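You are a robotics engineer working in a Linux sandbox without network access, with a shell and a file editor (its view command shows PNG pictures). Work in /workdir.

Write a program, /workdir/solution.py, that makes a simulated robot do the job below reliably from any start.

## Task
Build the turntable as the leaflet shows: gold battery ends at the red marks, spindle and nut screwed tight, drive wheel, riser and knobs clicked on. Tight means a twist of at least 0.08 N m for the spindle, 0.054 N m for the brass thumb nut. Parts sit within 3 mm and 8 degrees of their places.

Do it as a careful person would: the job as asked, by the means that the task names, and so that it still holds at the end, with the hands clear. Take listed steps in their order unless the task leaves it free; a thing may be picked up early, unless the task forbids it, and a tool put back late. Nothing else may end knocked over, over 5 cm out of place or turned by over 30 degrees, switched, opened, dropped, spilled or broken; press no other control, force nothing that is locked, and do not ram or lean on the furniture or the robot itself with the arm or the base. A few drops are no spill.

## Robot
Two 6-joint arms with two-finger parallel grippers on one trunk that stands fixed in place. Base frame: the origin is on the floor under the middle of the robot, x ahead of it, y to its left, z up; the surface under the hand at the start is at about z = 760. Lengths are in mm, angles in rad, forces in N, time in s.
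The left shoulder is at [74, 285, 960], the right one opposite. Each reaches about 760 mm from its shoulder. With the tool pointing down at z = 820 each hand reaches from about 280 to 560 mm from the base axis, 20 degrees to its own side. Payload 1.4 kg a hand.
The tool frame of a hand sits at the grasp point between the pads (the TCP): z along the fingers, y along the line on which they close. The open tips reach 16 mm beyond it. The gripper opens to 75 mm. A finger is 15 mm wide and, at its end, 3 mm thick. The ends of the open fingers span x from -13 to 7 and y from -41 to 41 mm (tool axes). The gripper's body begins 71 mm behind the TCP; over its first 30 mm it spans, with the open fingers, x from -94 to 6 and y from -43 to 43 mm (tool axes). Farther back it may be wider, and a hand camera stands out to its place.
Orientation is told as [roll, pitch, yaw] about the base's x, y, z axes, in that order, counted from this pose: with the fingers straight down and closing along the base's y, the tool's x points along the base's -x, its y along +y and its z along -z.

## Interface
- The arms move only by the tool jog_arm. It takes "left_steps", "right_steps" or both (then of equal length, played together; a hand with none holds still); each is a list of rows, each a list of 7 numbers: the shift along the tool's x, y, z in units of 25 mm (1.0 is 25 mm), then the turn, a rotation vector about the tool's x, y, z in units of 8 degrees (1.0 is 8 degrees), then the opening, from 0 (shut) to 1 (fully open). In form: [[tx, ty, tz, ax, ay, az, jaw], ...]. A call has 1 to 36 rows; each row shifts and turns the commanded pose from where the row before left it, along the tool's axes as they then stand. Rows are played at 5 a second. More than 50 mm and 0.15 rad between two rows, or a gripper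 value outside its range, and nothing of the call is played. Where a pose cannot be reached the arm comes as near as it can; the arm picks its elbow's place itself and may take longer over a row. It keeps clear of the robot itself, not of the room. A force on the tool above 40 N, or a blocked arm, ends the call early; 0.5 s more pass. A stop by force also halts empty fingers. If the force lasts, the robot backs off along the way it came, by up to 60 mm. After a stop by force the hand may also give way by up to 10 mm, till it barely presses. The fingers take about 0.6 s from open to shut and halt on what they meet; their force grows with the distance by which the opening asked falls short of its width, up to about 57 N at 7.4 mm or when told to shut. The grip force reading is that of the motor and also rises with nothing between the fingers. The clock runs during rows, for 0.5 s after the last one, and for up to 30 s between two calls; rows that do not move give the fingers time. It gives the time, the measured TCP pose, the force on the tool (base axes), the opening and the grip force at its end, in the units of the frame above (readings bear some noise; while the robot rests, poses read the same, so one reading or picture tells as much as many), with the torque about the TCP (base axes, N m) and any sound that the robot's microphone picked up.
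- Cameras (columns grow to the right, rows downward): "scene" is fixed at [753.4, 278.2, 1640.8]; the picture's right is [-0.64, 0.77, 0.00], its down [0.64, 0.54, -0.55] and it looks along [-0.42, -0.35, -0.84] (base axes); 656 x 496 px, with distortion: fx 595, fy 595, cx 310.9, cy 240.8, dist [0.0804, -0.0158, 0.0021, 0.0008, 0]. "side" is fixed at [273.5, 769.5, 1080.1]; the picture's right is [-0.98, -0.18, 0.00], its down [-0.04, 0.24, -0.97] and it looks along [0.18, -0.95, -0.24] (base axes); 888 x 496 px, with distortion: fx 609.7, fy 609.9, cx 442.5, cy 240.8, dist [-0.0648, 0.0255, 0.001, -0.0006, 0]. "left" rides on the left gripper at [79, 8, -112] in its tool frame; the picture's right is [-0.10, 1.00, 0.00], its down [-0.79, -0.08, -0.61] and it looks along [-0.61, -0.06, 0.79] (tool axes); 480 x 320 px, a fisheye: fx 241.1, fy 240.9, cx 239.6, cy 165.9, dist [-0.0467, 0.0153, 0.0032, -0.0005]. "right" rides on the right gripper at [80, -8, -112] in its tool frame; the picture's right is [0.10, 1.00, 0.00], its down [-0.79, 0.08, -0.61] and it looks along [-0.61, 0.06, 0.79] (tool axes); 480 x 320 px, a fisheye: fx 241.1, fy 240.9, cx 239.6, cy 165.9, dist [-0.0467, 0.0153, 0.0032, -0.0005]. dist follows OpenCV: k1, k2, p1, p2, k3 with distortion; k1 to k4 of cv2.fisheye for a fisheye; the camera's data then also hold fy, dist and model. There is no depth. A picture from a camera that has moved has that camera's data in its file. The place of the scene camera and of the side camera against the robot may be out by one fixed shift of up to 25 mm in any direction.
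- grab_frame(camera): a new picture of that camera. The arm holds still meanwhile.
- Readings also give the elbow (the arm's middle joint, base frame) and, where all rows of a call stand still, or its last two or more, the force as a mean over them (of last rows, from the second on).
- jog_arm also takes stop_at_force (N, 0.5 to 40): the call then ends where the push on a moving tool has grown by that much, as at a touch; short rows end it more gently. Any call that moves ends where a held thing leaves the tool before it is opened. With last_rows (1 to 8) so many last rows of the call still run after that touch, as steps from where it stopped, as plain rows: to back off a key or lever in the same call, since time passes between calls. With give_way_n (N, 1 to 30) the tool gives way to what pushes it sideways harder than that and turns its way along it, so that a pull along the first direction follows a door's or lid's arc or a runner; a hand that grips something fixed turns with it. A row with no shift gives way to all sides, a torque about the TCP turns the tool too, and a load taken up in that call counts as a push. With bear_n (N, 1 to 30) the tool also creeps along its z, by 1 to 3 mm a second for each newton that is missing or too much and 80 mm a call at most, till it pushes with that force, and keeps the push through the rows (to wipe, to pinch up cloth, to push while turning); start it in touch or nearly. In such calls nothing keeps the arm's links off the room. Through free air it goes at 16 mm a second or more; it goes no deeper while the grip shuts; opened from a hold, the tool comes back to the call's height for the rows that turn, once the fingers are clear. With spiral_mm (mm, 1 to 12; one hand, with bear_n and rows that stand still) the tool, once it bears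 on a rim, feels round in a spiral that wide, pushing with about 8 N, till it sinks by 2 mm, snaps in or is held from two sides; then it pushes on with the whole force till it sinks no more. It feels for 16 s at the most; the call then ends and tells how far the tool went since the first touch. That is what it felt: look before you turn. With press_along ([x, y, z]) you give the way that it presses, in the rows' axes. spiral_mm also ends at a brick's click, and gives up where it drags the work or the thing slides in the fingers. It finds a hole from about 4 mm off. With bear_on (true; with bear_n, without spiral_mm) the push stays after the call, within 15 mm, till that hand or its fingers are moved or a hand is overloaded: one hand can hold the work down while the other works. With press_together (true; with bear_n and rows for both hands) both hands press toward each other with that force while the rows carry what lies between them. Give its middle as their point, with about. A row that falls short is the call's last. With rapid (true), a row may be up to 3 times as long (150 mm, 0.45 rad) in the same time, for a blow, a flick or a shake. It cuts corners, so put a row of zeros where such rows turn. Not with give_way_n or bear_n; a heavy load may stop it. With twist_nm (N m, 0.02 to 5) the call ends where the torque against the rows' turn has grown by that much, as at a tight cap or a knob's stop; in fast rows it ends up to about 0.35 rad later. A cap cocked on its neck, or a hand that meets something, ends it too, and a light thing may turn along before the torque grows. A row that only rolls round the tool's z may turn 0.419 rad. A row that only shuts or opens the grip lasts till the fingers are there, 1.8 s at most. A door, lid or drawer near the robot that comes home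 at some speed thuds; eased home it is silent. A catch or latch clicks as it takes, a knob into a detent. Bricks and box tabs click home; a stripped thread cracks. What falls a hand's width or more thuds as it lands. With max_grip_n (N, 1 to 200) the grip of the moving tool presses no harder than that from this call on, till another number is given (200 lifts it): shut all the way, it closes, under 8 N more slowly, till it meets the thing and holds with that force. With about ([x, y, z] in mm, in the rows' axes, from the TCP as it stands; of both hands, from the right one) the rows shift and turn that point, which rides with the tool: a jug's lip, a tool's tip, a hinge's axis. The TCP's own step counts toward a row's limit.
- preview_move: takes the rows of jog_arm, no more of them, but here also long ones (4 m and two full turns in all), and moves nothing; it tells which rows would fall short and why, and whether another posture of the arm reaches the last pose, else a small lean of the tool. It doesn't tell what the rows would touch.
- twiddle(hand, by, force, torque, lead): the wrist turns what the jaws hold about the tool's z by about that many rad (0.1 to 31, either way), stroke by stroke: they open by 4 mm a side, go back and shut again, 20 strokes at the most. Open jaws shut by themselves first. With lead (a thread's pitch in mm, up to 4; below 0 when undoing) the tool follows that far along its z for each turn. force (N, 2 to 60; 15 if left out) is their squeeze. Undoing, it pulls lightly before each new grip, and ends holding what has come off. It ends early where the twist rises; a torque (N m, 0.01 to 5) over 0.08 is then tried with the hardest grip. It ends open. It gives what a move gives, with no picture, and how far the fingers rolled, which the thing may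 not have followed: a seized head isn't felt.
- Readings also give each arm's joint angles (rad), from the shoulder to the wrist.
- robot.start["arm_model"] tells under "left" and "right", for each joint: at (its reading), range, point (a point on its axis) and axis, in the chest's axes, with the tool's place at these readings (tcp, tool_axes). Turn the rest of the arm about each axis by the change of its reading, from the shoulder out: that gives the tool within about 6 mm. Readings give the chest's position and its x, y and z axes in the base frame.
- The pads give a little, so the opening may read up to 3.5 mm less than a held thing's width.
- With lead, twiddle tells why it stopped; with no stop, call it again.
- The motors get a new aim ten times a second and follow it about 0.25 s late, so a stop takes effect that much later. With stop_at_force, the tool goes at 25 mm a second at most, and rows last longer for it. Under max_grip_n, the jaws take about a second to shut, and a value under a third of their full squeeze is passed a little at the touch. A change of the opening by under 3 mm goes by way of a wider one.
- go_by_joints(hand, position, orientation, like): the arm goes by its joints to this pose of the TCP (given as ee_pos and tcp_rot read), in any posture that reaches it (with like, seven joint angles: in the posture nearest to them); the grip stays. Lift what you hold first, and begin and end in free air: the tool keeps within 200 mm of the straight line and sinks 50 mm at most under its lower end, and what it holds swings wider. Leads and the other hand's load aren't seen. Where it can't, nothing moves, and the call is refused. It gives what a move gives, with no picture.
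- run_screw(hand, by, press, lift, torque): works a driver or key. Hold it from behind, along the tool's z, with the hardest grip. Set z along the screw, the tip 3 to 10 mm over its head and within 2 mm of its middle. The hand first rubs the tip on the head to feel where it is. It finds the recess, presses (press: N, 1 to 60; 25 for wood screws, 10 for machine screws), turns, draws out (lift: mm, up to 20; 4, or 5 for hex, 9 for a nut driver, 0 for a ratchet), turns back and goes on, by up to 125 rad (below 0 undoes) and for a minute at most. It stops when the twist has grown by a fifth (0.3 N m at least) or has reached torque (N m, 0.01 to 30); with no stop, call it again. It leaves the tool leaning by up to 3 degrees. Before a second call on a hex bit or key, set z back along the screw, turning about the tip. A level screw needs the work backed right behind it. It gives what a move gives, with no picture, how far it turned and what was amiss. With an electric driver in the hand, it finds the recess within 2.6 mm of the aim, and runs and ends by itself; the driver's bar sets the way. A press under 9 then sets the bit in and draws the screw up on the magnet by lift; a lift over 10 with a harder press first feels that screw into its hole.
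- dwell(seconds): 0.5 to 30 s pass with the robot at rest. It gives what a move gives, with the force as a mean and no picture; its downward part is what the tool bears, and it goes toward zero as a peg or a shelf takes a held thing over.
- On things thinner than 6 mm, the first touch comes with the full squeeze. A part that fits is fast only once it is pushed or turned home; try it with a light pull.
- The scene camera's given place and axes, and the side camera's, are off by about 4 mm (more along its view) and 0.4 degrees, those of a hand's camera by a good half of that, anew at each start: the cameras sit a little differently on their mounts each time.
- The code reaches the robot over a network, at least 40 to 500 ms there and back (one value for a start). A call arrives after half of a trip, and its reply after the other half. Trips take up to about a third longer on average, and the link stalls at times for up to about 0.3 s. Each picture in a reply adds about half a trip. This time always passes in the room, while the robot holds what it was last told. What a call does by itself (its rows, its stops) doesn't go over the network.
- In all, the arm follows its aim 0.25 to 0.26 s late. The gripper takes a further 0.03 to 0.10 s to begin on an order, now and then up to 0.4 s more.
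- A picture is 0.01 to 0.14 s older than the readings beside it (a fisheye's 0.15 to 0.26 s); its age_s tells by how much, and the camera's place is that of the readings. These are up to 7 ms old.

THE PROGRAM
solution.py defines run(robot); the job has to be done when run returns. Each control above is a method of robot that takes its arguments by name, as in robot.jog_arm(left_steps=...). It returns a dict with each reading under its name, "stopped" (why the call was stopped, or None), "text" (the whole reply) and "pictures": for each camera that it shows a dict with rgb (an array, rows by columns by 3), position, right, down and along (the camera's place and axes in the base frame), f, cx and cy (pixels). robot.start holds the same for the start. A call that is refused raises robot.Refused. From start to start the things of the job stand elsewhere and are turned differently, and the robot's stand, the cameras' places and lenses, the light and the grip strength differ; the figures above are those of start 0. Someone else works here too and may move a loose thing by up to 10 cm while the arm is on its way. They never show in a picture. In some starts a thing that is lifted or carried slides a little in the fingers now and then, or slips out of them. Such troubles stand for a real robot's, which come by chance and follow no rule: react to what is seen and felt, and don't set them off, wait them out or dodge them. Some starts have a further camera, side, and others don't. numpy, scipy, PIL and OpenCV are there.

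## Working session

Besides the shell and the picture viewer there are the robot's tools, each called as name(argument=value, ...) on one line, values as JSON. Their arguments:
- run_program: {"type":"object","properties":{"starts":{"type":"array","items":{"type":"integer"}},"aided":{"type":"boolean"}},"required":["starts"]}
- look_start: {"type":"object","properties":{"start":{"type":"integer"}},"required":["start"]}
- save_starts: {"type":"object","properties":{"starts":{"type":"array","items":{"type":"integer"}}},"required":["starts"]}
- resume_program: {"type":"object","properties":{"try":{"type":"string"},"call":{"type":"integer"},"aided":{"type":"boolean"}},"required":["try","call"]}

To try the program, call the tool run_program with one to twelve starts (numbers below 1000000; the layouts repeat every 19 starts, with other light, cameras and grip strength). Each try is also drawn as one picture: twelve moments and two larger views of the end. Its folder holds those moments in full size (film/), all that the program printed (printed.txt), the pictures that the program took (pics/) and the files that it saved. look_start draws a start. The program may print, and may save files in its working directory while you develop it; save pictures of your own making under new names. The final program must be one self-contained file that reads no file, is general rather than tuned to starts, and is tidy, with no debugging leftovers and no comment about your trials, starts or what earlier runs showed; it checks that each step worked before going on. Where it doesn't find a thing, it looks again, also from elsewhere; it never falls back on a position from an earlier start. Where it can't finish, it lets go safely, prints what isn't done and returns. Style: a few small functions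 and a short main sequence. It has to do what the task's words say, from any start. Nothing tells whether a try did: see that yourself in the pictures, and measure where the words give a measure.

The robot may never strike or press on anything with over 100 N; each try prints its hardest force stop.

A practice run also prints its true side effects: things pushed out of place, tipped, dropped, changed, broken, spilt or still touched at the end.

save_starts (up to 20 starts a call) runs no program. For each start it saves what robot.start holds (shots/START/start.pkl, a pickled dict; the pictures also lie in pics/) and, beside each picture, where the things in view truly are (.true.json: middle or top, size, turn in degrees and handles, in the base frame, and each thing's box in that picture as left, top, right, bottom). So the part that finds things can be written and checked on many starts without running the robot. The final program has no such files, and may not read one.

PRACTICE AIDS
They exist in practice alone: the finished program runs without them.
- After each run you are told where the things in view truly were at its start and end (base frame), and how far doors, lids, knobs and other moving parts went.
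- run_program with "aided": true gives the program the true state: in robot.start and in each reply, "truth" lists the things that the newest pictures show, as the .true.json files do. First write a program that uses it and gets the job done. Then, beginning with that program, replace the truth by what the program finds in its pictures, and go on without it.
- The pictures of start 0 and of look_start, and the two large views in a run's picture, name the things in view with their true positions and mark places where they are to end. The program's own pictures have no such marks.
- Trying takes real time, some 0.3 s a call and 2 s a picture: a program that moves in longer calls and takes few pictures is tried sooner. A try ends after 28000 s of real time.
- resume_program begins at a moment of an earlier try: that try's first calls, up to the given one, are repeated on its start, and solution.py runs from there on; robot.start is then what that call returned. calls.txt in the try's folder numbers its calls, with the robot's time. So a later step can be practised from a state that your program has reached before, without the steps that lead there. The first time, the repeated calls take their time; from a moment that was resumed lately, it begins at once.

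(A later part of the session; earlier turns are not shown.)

View /workdir/v/a.png

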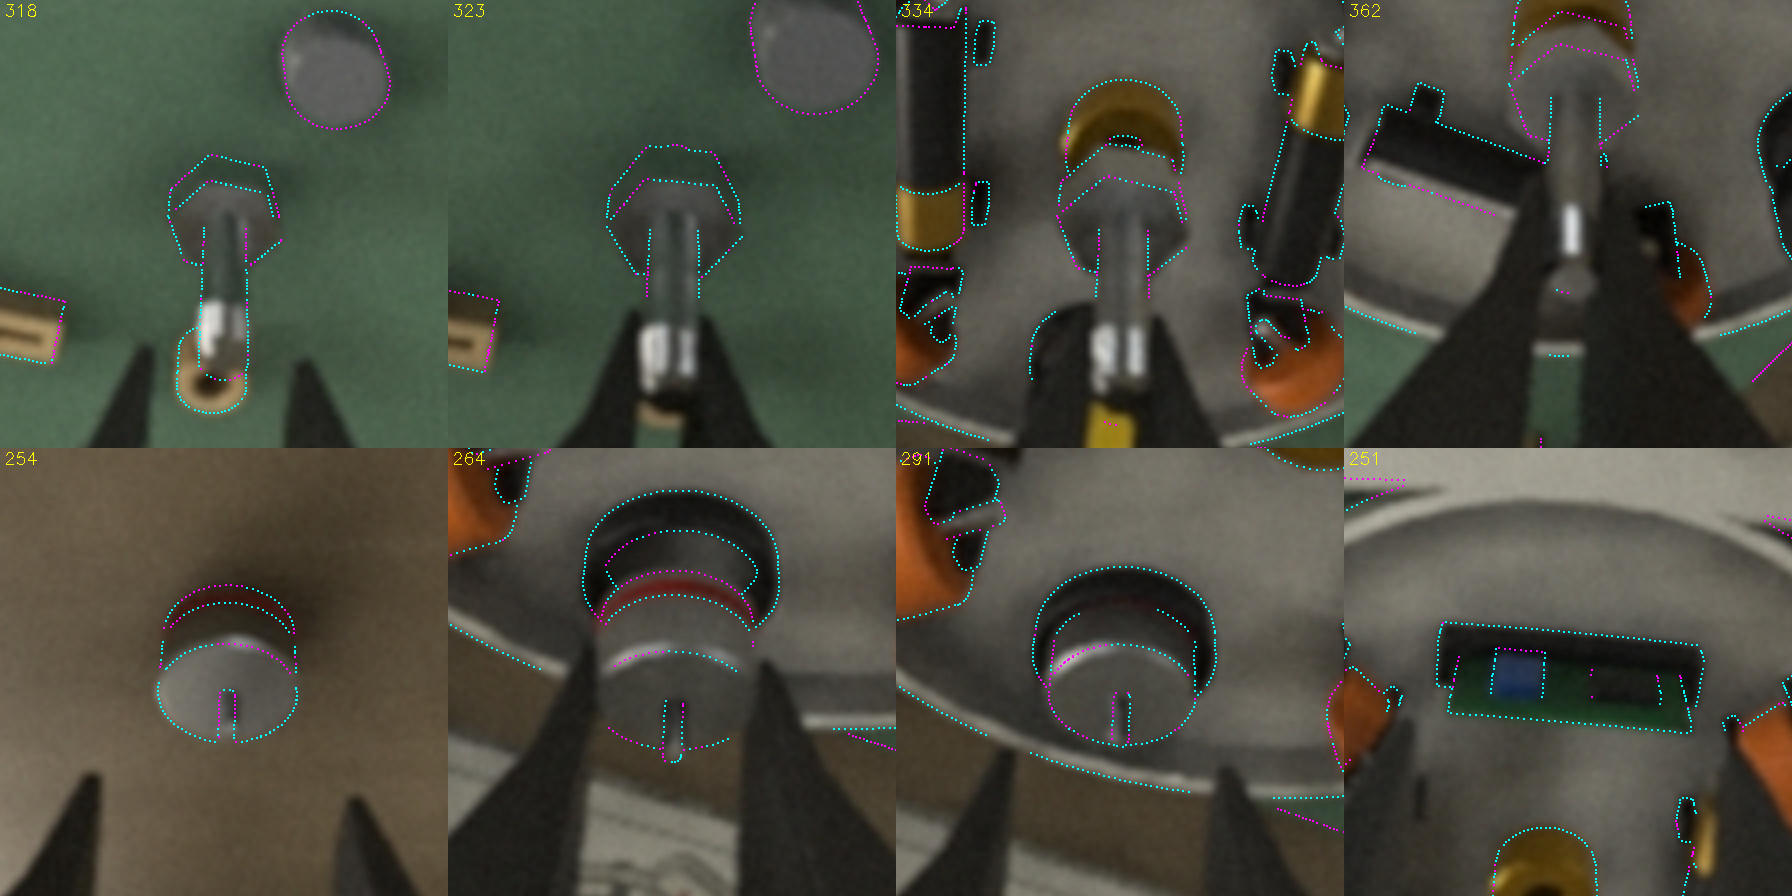

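```bash
cd /workdir; wc -l src/*.py dev/*.py
```

```text
   217 src/a_geometry.py
   163 src/b_vision.py
   126 src/c_kit.py
   231 src/d_arm.py
   121 src/e_bench.py
   101 src/f_plan.py
   157 src/g_work.py
    51 dev/ba.py
    33 dev/cam.py
    27 dev/dv.py
    13 dev/ed.py
   135 dev/harness.py
    43 dev/kin.py
    14 dev/kin0.py
    22 dev/logwrap.py
    84 dev/model0.py
    13 dev/ov.py
    11 dev/shares.py
    23 dev/simple.py
    28 dev/t1.py
    25 dev/t10.py
    18 dev/t11.py
    14 dev/t12.py
    63 dev/t13.py
    12 dev/t14.py
    16 dev/t15.py
    15 dev/t16.py
    18 dev/t17.py
    21 dev/t18.py
    12 dev/t19.py
    16 dev/t2.py
    20 dev/t20.py
    21 dev/t21.py
     7 dev/t22.py
     9 dev/t23.py
    12 dev/t3.py
    12 dev/t30.py
    30 dev/t31.py
    31 dev/t32.py
    23 dev/t4.py
    14 dev/t5.py
    25 dev/t6.py
    23 dev/t7.py
    12 dev/t8.py
    16 dev/t9.py
  2098 total
```

```bash
cd /workdir; cat src/a_geometry.py src/b_vision.py
```

```text
import functools
import itertools

import cv2
import numpy as np
from scipy.linalg import block_diag
from scipy.sparse.csgraph import dijkstra
from scipy.spatial import ConvexHull
from scipy.spatial.transform import Rotation

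X, Y, Z = np.eye(3)


# ---------------------------------------------------------------- poses

def pose(place=(0, 0, 0), turn=(0, 0, 0)):
    """A 4x4 pose from a place and either a rotation vector or a rotation matrix."""
    result = np.eye(4)
    result[:3, :3] = turn if np.ndim(turn) == 2 else cv2.Rodrigues(np.array(turn, float))[0]
    result[:3, 3] = place
    return result


def poses(places, turns):
    """Many poses from places and rotation vectors."""
    result = np.tile(np.eye(4), (len(turns), 1, 1))
    result[:, :3, :3], result[:, :3, 3] = Rotation.from_rotvec(turns).as_matrix(), places
    return result


def spin(axis, degrees):
    return pose(turn=np.asarray(axis) * np.radians(degrees))


def raised(frame, height):
    return pose(height * Z) @ frame


def inverse(frame):
    return pose(-frame[:3, 3] @ frame[:3, :3], frame[:3, :3].T)


def apply(frame, points):
    return np.asarray(points, float) @ frame[:3, :3].T + frame[:3, 3]


def turn_of(frame):
    return Rotation.from_matrix(frame[:3, :3]).as_rotvec()


def nudged(frame, twist):
    """The frame shifted by twist[:3] and turned about its own origin by twist[3:]."""
    return pose(frame[:3, 3] + twist[:3], pose(turn=twist[3:])[:3, :3] @ frame[:3, :3])


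def twist_between(start, end):
    return np.r_[end[:3, 3] - start[:3, 3], turn_of(end[:3, :3] @ start[:3, :3].T)]


def shifts_within(x, y, z, step):
    """Pure shifts on a grid that reaches so far to either side."""
    places = np.stack(np.meshgrid(*(np.arange(-(far // step), far // step + 1) * step for far in (x, y, z))), -1)
    return poses(places.reshape(-1, 3), np.zeros((places.size // 3, 3)))


def unit(vectors):
    return vectors / (np.linalg.norm(vectors, axis=-1, keepdims=True) + 1e-12)


# ---------------------------------------------------------------- solids

class Block:
    """The convex hull of some corners."""

    def __init__(self, corners, colour):
        self.corners, self.colour = np.array(corners, float), colour
        hull = ConvexHull(self.corners)
        self.planes = np.unique(hull.equations.round(7), axis=0)
        self.centre = self.corners.mean(0)
        self.radius = np.linalg.norm(self.corners - self.centre, axis=1).max()
        points, tangents = [], []
        creases = {tuple(sorted(set(hull.simplices[i]) & set(hull.simplices[j])))
                   for i, others in enumerate(hull.neighbors) for j in others
                   if hull.equations[i, :3] @ hull.equations[j, :3] < 0.9999}
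        for a, b in self.corners[sorted(creases)]:
            count = int(np.linalg.norm(b - a) + 1.37)
            points.append(a + np.outer(np.arange(count) + 0.5, b - a) / count)
            tangents.append(np.tile(unit(b - a), (count, 1)))
        self.points, self.tangents = np.vstack(points), np.vstack(tangents)

    def outline(self, eye):
        return self.points, self.tangents

    def hit(self, eye, rays):
        """How far each ray runs from the eye to the solid; infinite where it misses."""
        slope = rays @ self.planes[:, :3].T + 1e-12
        reach = -(self.planes[:, :3] @ eye + self.planes[:, 3]) / slope
        enter = np.where(slope < 0, reach, 0).max(1)
        leave = np.where(slope > 0, reach, np.inf).min(1)
        return np.where(enter < leave, enter, np.inf)

    def distance(self, points):
        return (points @ self.planes[:, :3].T + self.planes[:, 3]).max(1)


class Tube:
    """A cylinder along z through the point (x, y), with an optional bore."""

    def __init__(self, outer, bottom, top, colour, bore=0.0, x=0.0, y=0.0):
        self.outer, self.bore, self.colour = outer, bore, colour
        self.half = (top - bottom) / 2
        self.centre = np.array([x, y, (top + bottom) / 2])
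        self.radius = np.hypot(outer, self.half)
        points, tangents = [], []
        for radius in filter(None, (outer, bore)):
            angles = np.linspace(0, 2 * np.pi, int(6 * radius + 8.37), endpoint=False)
            ring = np.c_[np.cos(angles), np.sin(angles), 0 * angles]
            points += [self.centre + radius * ring + side * self.half * Z for side in (1, -1)]
            tangents += [np.cross(Z, ring)] * 2
        self.points, self.tangents = np.vstack(points), np.vstack(tangents)

    def outline(self, eye):
        away = eye - self.centre
        spread = np.arccos(min(1.0, self.outer / np.hypot(*away[:2])))
        count = int(2 * self.half + 1.37)
        heights = np.outer((2 * np.arange(count) + 1) / count - 1, self.half * Z)
        flanks = [self.centre + heights + self.outer * np.array([np.cos(angle), np.sin(angle), 0])
                  for angle in np.arctan2(away[1], away[0]) + np.array([spread, -spread])]
        return np.vstack([self.points, *flanks]), np.vstack([self.tangents, np.tile(Z, (2 * count, 1))])

    def hit(self, eye, rays):
        eye = eye - self.centre
        flat = rays[:, 0] ** 2 + rays[:, 1] ** 2 + 1e-12
        nearest = -(rays[:, :2] @ eye[:2]) / flat

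        def chord(radius):
            return np.sqrt(np.maximum(nearest ** 2 - (eye[:2] @ eye[:2] - radius ** 2) / flat, 0))

        caps = (np.array([[self.half], [-self.half]]) - eye[2]) / (rays[:, 2] + 1e-12)
        wall, hole = chord(self.outer), chord(self.bore)
        enter = np.maximum(caps.min(0), nearest - wall)
        enter = np.where(abs(enter - nearest) < hole, nearest + hole, enter)
        return np.where((0 < enter) & (enter < np.minimum(caps.max(0), nearest + wall)), enter, np.inf)

    def distance(self, points):
        points = points - self.centre
        out = np.hypot(points[:, 0], points[:, 1])
        wall = np.maximum(out - self.outer, self.bore - out) if self.bore else out - self.outer
        return np.maximum(wall, abs(points[:, 2]) - self.half)


def box(xs, ys, zs, colour, frame=np.eye(4)):
    return Block(apply(frame, [(x, y, z) for x in xs for y in ys for z in zs]), colour)


def span(middle, width):
    return middle - width / 2, middle + width / 2


class Thing:
    """Solids that move as one, on their own or riding on a carrier."""

    def __init__(self, name, solids, frame=np.eye(4)):
        self.name, self.solids, self.carrier, self.local = name, solids, None, frame
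        self.centres = np.array([solid.centre for solid in solids])
        self.radii = np.array([solid.radius for solid in solids])

    @property
    def frame(self):
        return self.carrier.frame @ self.local if self.carrier else self.local

    @frame.setter
    def frame(self, frame):
        frame = inverse(self.carrier.frame) @ frame if self.carrier else frame
        self.local = pose(frame[:3, 3], turn_of(frame))

    def ride_on(self, carrier):
        frame, self.carrier = self.frame, carrier
        self.frame = frame


def clearance(thing, frame, others, enough=15.0):
    """About how near a thing at that frame comes to the others, up to `enough`."""
    for other in others:
        relative = inverse(other.frame) @ frame
        apart = np.linalg.norm(apply(relative, thing.centres)[:, None] - other.centres, axis=2)
        for solid, near in zip(thing.solids, apart - thing.radii[:, None] - other.radii < enough):
            if near.any():
                points, back = apply(relative, solid.points[::3]), inverse(relative)
                for index in np.flatnonzero(near & (solid.distance(apply(back, other.centres)) < other.radii + enough)):
                    facing = other.solids[index]
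                    enough = min(enough, facing.distance(points).min(), solid.distance(apply(back, facing.points[::4])).min())
    return enough


def trace(things, eye, rays):
    """Depth and colour of what each ray meets first; rays that meet nothing get the table's colour."""
    depth, colour = np.full(len(rays), np.inf), np.tile(TABLE, (len(rays), 1))
    for thing in things:
        own_eye, own_rays = apply(inverse(thing.frame), eye), rays @ thing.frame[:3, :3]
        for solid in thing.solids:
            towards = solid.centre - own_eye
            margin = towards @ towards - solid.radius ** 2
            near = np.flatnonzero(own_rays @ towards > (np.sqrt(margin) if margin > 0 else -np.inf))
            if len(near):
                reach = solid.hit(own_eye, own_rays[near])
                first = reach < depth[near]
                depth[near[first]], colour[near[first]] = reach[first], solid.colour
    return depth, colour


# Red, green, blue and how far the brightness depends on what the surface mirrors.
TABLE, GREEN, WOOD = (122, 106, 86, 0.), (72, 112, 88, 0.), (150, 120, 78, 0.)
WHITE, BLACK, SLATE, GREY = (185, 185, 182, 0.), (32, 32, 34, 0.), (58, 58, 66, 0.), (84, 82, 88, 0.)
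RED, ORANGE, YELLOW = (165, 40, 40, 0.), (165, 75, 28, .5), (195, 158, 38, 0.)
BLUE, PINE, GILT = (45, 85, 170, 0.), (18, 70, 32, 0.), (75, 80, 35, 0.)
BRASS, STEEL, POLISH = (160, 118, 25, .5), (130, 130, 130, 1.), (105, 100, 102, .8)
from a_geometry import *


# ---------------------------------------------------------------- pictures

class Picture:
    """A camera picture with its lens; `frame` is where the camera is believed to have been."""

    def __init__(self, data):
        self.focal = np.array([data["f"], data.get("fy", data["f"])])
        self.middle = np.array([data["cx"], data["cy"]])
        self.fisheye = data.get("model") == "fisheye"
        self.bend = np.array(data.get("dist", np.zeros(5)), float)
        axes = Rotation.from_matrix(np.transpose([data["right"], data["down"], data["along"]]))
        self.frame = self.told = pose(data["position"], axes.as_matrix())
        self.rgb = np.asarray(data["rgb"], np.float32)
        self.smooth = cv2.GaussianBlur(self.rgb, (0, 0), 0.6)
        self.blind, self.blurred = np.zeros(self.rgb.shape[:2], np.uint8), {}

    def pixels(self, points):
        x, y, z = np.moveaxis(apply(inverse(self.frame), points), -1, 0)
        k = self.bend
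        if self.fisheye:
            out = np.hypot(x, y) + 1e-9
            angle = np.arctan2(out, z)
            scale = angle * np.polyval([*k[::-1], 1], angle ** 2) / out
            return np.stack([x * scale, y * scale], -1) * self.focal + self.middle
        x, y = x / np.maximum(z, 1), y / np.maximum(z, 1)
        out = np.minimum(x * x + y * y, 1.5)
        scale = np.polyval([k[4], k[1], k[0], 1], out) + 2 * (k[2] * y + k[3] * x)
        return np.stack([x * scale + k[3] * out, y * scale + k[2] * out], -1) * self.focal + self.middle

    def shows(self, pixels):
        height, width = self.blind.shape
        column = np.clip(np.rint(pixels[..., 0]), 0, width - 1).astype(int)
        row = np.clip(np.rint(pixels[..., 1]), 0, height - 1).astype(int)
        inside = (column > 2) & (column < width - 3) & (row > 2) & (row < height - 3)
        if self.fisheye:
            inside &= np.hypot(column - width / 2, row - height / 2) < 0.49 * width
        return inside & (self.blind[row, column] == 0)

    def sample(self, pixels, image=None, method=cv2.INTER_CUBIC):
        """Colours at a two-dimensional array of pixel positions."""
        return cv2.remap(self.smooth if image is None else image, pixels.astype(np.float32), None,
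                         method, borderMode=cv2.BORDER_REPLICATE)

    def slopes(self, blur):
        if blur not in self.blurred:
            image = cv2.GaussianBlur(self.rgb, (0, 0), blur)
            self.blurred[blur] = cv2.Sobel(image, -1, 1, 0) / 8, cv2.Sobel(image, -1, 0, 1) / 8
        return self.blurred[blur]

    def cover(self, thing):
        """Leave out what this thing hides."""
        for solid in thing.solids:
            corners = self.pixels(apply(thing.frame, solid.points[::2]))
            cv2.fillConvexPoly(self.blind, cv2.convexHull(np.rint(corners).astype(np.int32)), 1)
        self.blind = cv2.dilate(self.blind, np.ones((7, 7), np.uint8))


class Edges:
    """Points on those edges of `things` that a picture should show, with the step in colour across each."""

    def __init__(self, picture, things, others=(), spacing=2.0):
        self.picture, self.things = picture, list(things)
        eye, everything = picture.frame[:3, 3], [*things, *others]
        outlines = [(number, *solid.outline(apply(inverse(thing.frame), eye)))
                    for number, thing in enumerate(things) for solid in thing.solids]
        self.owner = np.concatenate([np.full(len(points), number) for number, points, _ in outlines])
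        self.local = np.vstack([np.stack([points, points + 0.1 * along], 1) for _, points, along in outlines])
        points, pixels, _ = self.lay()
        rays = unit(points[:, 0] - eye)
        across = np.cross(rays, unit(points[:, 1] - points[:, 0]))
        keep = np.flatnonzero(picture.shows(pixels) & (np.linalg.norm(across, axis=1) > 0.2))
        keep = keep[trace(everything, eye, rays[keep])[0] > np.linalg.norm(points[keep, 0] - eye, axis=1) - 0.3]
        sides = rays[keep] + np.multiply.outer([-1.2, -0.1, 0.1, 1.2], unit(across[keep])) / picture.focal[0]
        colours = trace(everything, eye, unit(sides).reshape(-1, 3))[1].reshape(4, len(keep), 4)
        steps = np.linalg.norm(np.diff(colours, axis=0), axis=2)
        clean = np.flatnonzero((steps[1] > 15) & (np.maximum(steps[0], steps[2]) < 0.5 * steps[1]))
        clean = clean[np.unique(np.rint(pixels[keep[clean]] / spacing) @ (1, 4096), return_index=True)[1]]
        self.owner, self.local = self.owner[keep[clean]], self.local[keep[clean]]
        self.step = unit((colours[2] - colours[1])[clean, :3])
        self.shine = colours[1:3, clean, 3].max(0)

    def lay(self):
        """The edge points in the room (each with a neighbour along its edge), their pixels and pixel normals."""
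        frames = np.array([thing.frame for thing in self.things])[self.owner]
        points = self.local @ frames[:, :3, :3].transpose(0, 2, 1) + frames[:, None, :3, 3]
        pixels = self.picture.pixels(points)
        return points, pixels[:, 0], unit((pixels[:, 1] - pixels[:, 0])[:, ::-1] * (-1, 1))

    def likeness(self, slopes):
        """How well colour slopes (points by samples by colours) agree with the expected steps."""
        size = np.linalg.norm(slopes, axis=-1)
        agreed = np.maximum(np.einsum("ijk,ik->ij", slopes, self.step), 0)
        return np.maximum(agreed ** 2 / (size + 1e-6), size * self.shine[:, None] ** 2)

    def measure(self, pixels, normals, reach):
        """Offset along the normal to the best edge within reach, and that edge's strength."""
        offsets = np.arange(-reach - 1, reach + 1.01, 0.5)
        line = pixels[:, None] + offsets[:, None] * normals[:, None]
        aside = normals[:, None, ::-1] * (-0.6, 0.6)
        profile = (self.picture.sample(line + aside) + self.picture.sample(line - aside)) / 2
        score = self.likeness(profile[:, 2:] - profile[:, :-2])
        left, middle, right = score[:, :-2], score[:, 1:-1], score[:, 2:]
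        offsets = offsets[2:-2]
        peaks = middle * ((middle >= left) & (middle > right))
        best = np.arange(len(pixels)), np.argmax(peaks * np.exp(-(offsets / reach) ** 2), axis=1)
        finer = 0.25 * (left[best] - right[best]) / (left[best] - 2 * middle[best] + right[best] - 1e-6)
        return offsets[best[1]] + np.clip(finer, -0.5, 0.5), peaks[best]

    def align(self, doubts, reaches=(5, 3, 2)):
        """Move the camera and the things in `doubts` (body: covariance of its pose) till the edges fit.

        Gives the covariances that remain, and notes in `found` which edge points the picture bears out."""
        self.found = np.zeros(len(self.owner), bool)
        if len(self.owner) < 8:
            return doubts
        priors = [body.frame for body in doubts]
        spread, moved = block_diag(*doubts.values()), np.zeros(6 * len(doubts))
        for reach in reaches:
            points, pixels, normals = self.lay()
            offsets, strength = self.measure(pixels, normals, reach)
            shift = ((self.picture.pixels(points[:, :1] + np.eye(3) / 100) - pixels[:, None]) * normals[:, None]).sum(2)
            slopes = 100 * np.hstack([np.c_[shift, np.cross(points[:, 0] - body.frame[:3, 3], shift)]
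                                      * self.carried_by(body)[:, None] for body in doubts])
            offsets = offsets + slopes @ moved
            for scale in (reach, reach / 2, reach / 4, reach / 4):
                weights = 4 * strength ** 2 / (strength ** 2 + 60) / (1 + ((offsets - slopes @ moved) / scale) ** 2) ** 2
                remaining = np.linalg.solve(np.eye(len(moved)) + spread @ (slopes.T * weights) @ slopes, spread)
                moved = remaining @ slopes.T @ (weights * offsets)
            for body, prior, twist in zip(doubts, priors, moved.reshape(-1, 6)):
                body.frame = nudged(prior, twist)
        self.found = (abs(offsets - slopes @ moved) < 0.9) & (strength > 3)
        return {body: remaining[6 * i:6 * i + 6, 6 * i:6 * i + 6] for i, body in enumerate(doubts)}

    def carried_by(self, body):
        if body is self.picture:
            return np.full(len(self.owner), -1)
        return np.array([body in (thing, thing.carrier) for thing in self.things])[self.owner]

    def scores(self, motions, blur):
        """How well the edges match the blurred picture, from 0 to 1, after each of these motions."""
        if len(self.owner) < 8:
            return np.zeros(len(motions))
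        if len(motions) > 1500:
            return np.concatenate([self.scores(half, blur) for half in np.array_split(motions, 2)])
        points, _, normals = self.lay()
        pixels = self.picture.pixels((motions[:, :3, :3] @ points[:, 0].T).transpose(2, 0, 1) + motions[:, :3, 3])
        slopes = sum(self.picture.sample(pixels, image, cv2.INTER_LINEAR) * normal[:, None, None].astype(np.float32)
                     for image, normal in zip(self.picture.slopes(blur), normals.T))
        strength = self.likeness(slopes) * self.picture.shows(pixels)
        return (strength / (strength + 8 / blur)).mean(0)

    def share(self, thing=None):
        """The part of a thing's edge points, or of all, that the last alignment found."""
        found = self.found if thing is None else self.found[self.carried_by(thing)]
        return found.sum() / max(len(found), 12)


def doubt(shift, degrees):
    """A pose covariance from the likely shifts and turns, each one number or one for each axis."""
    return np.diag(np.r_[np.ones(3) * shift, np.ones(3) * np.radians(degrees)] ** 2)
```

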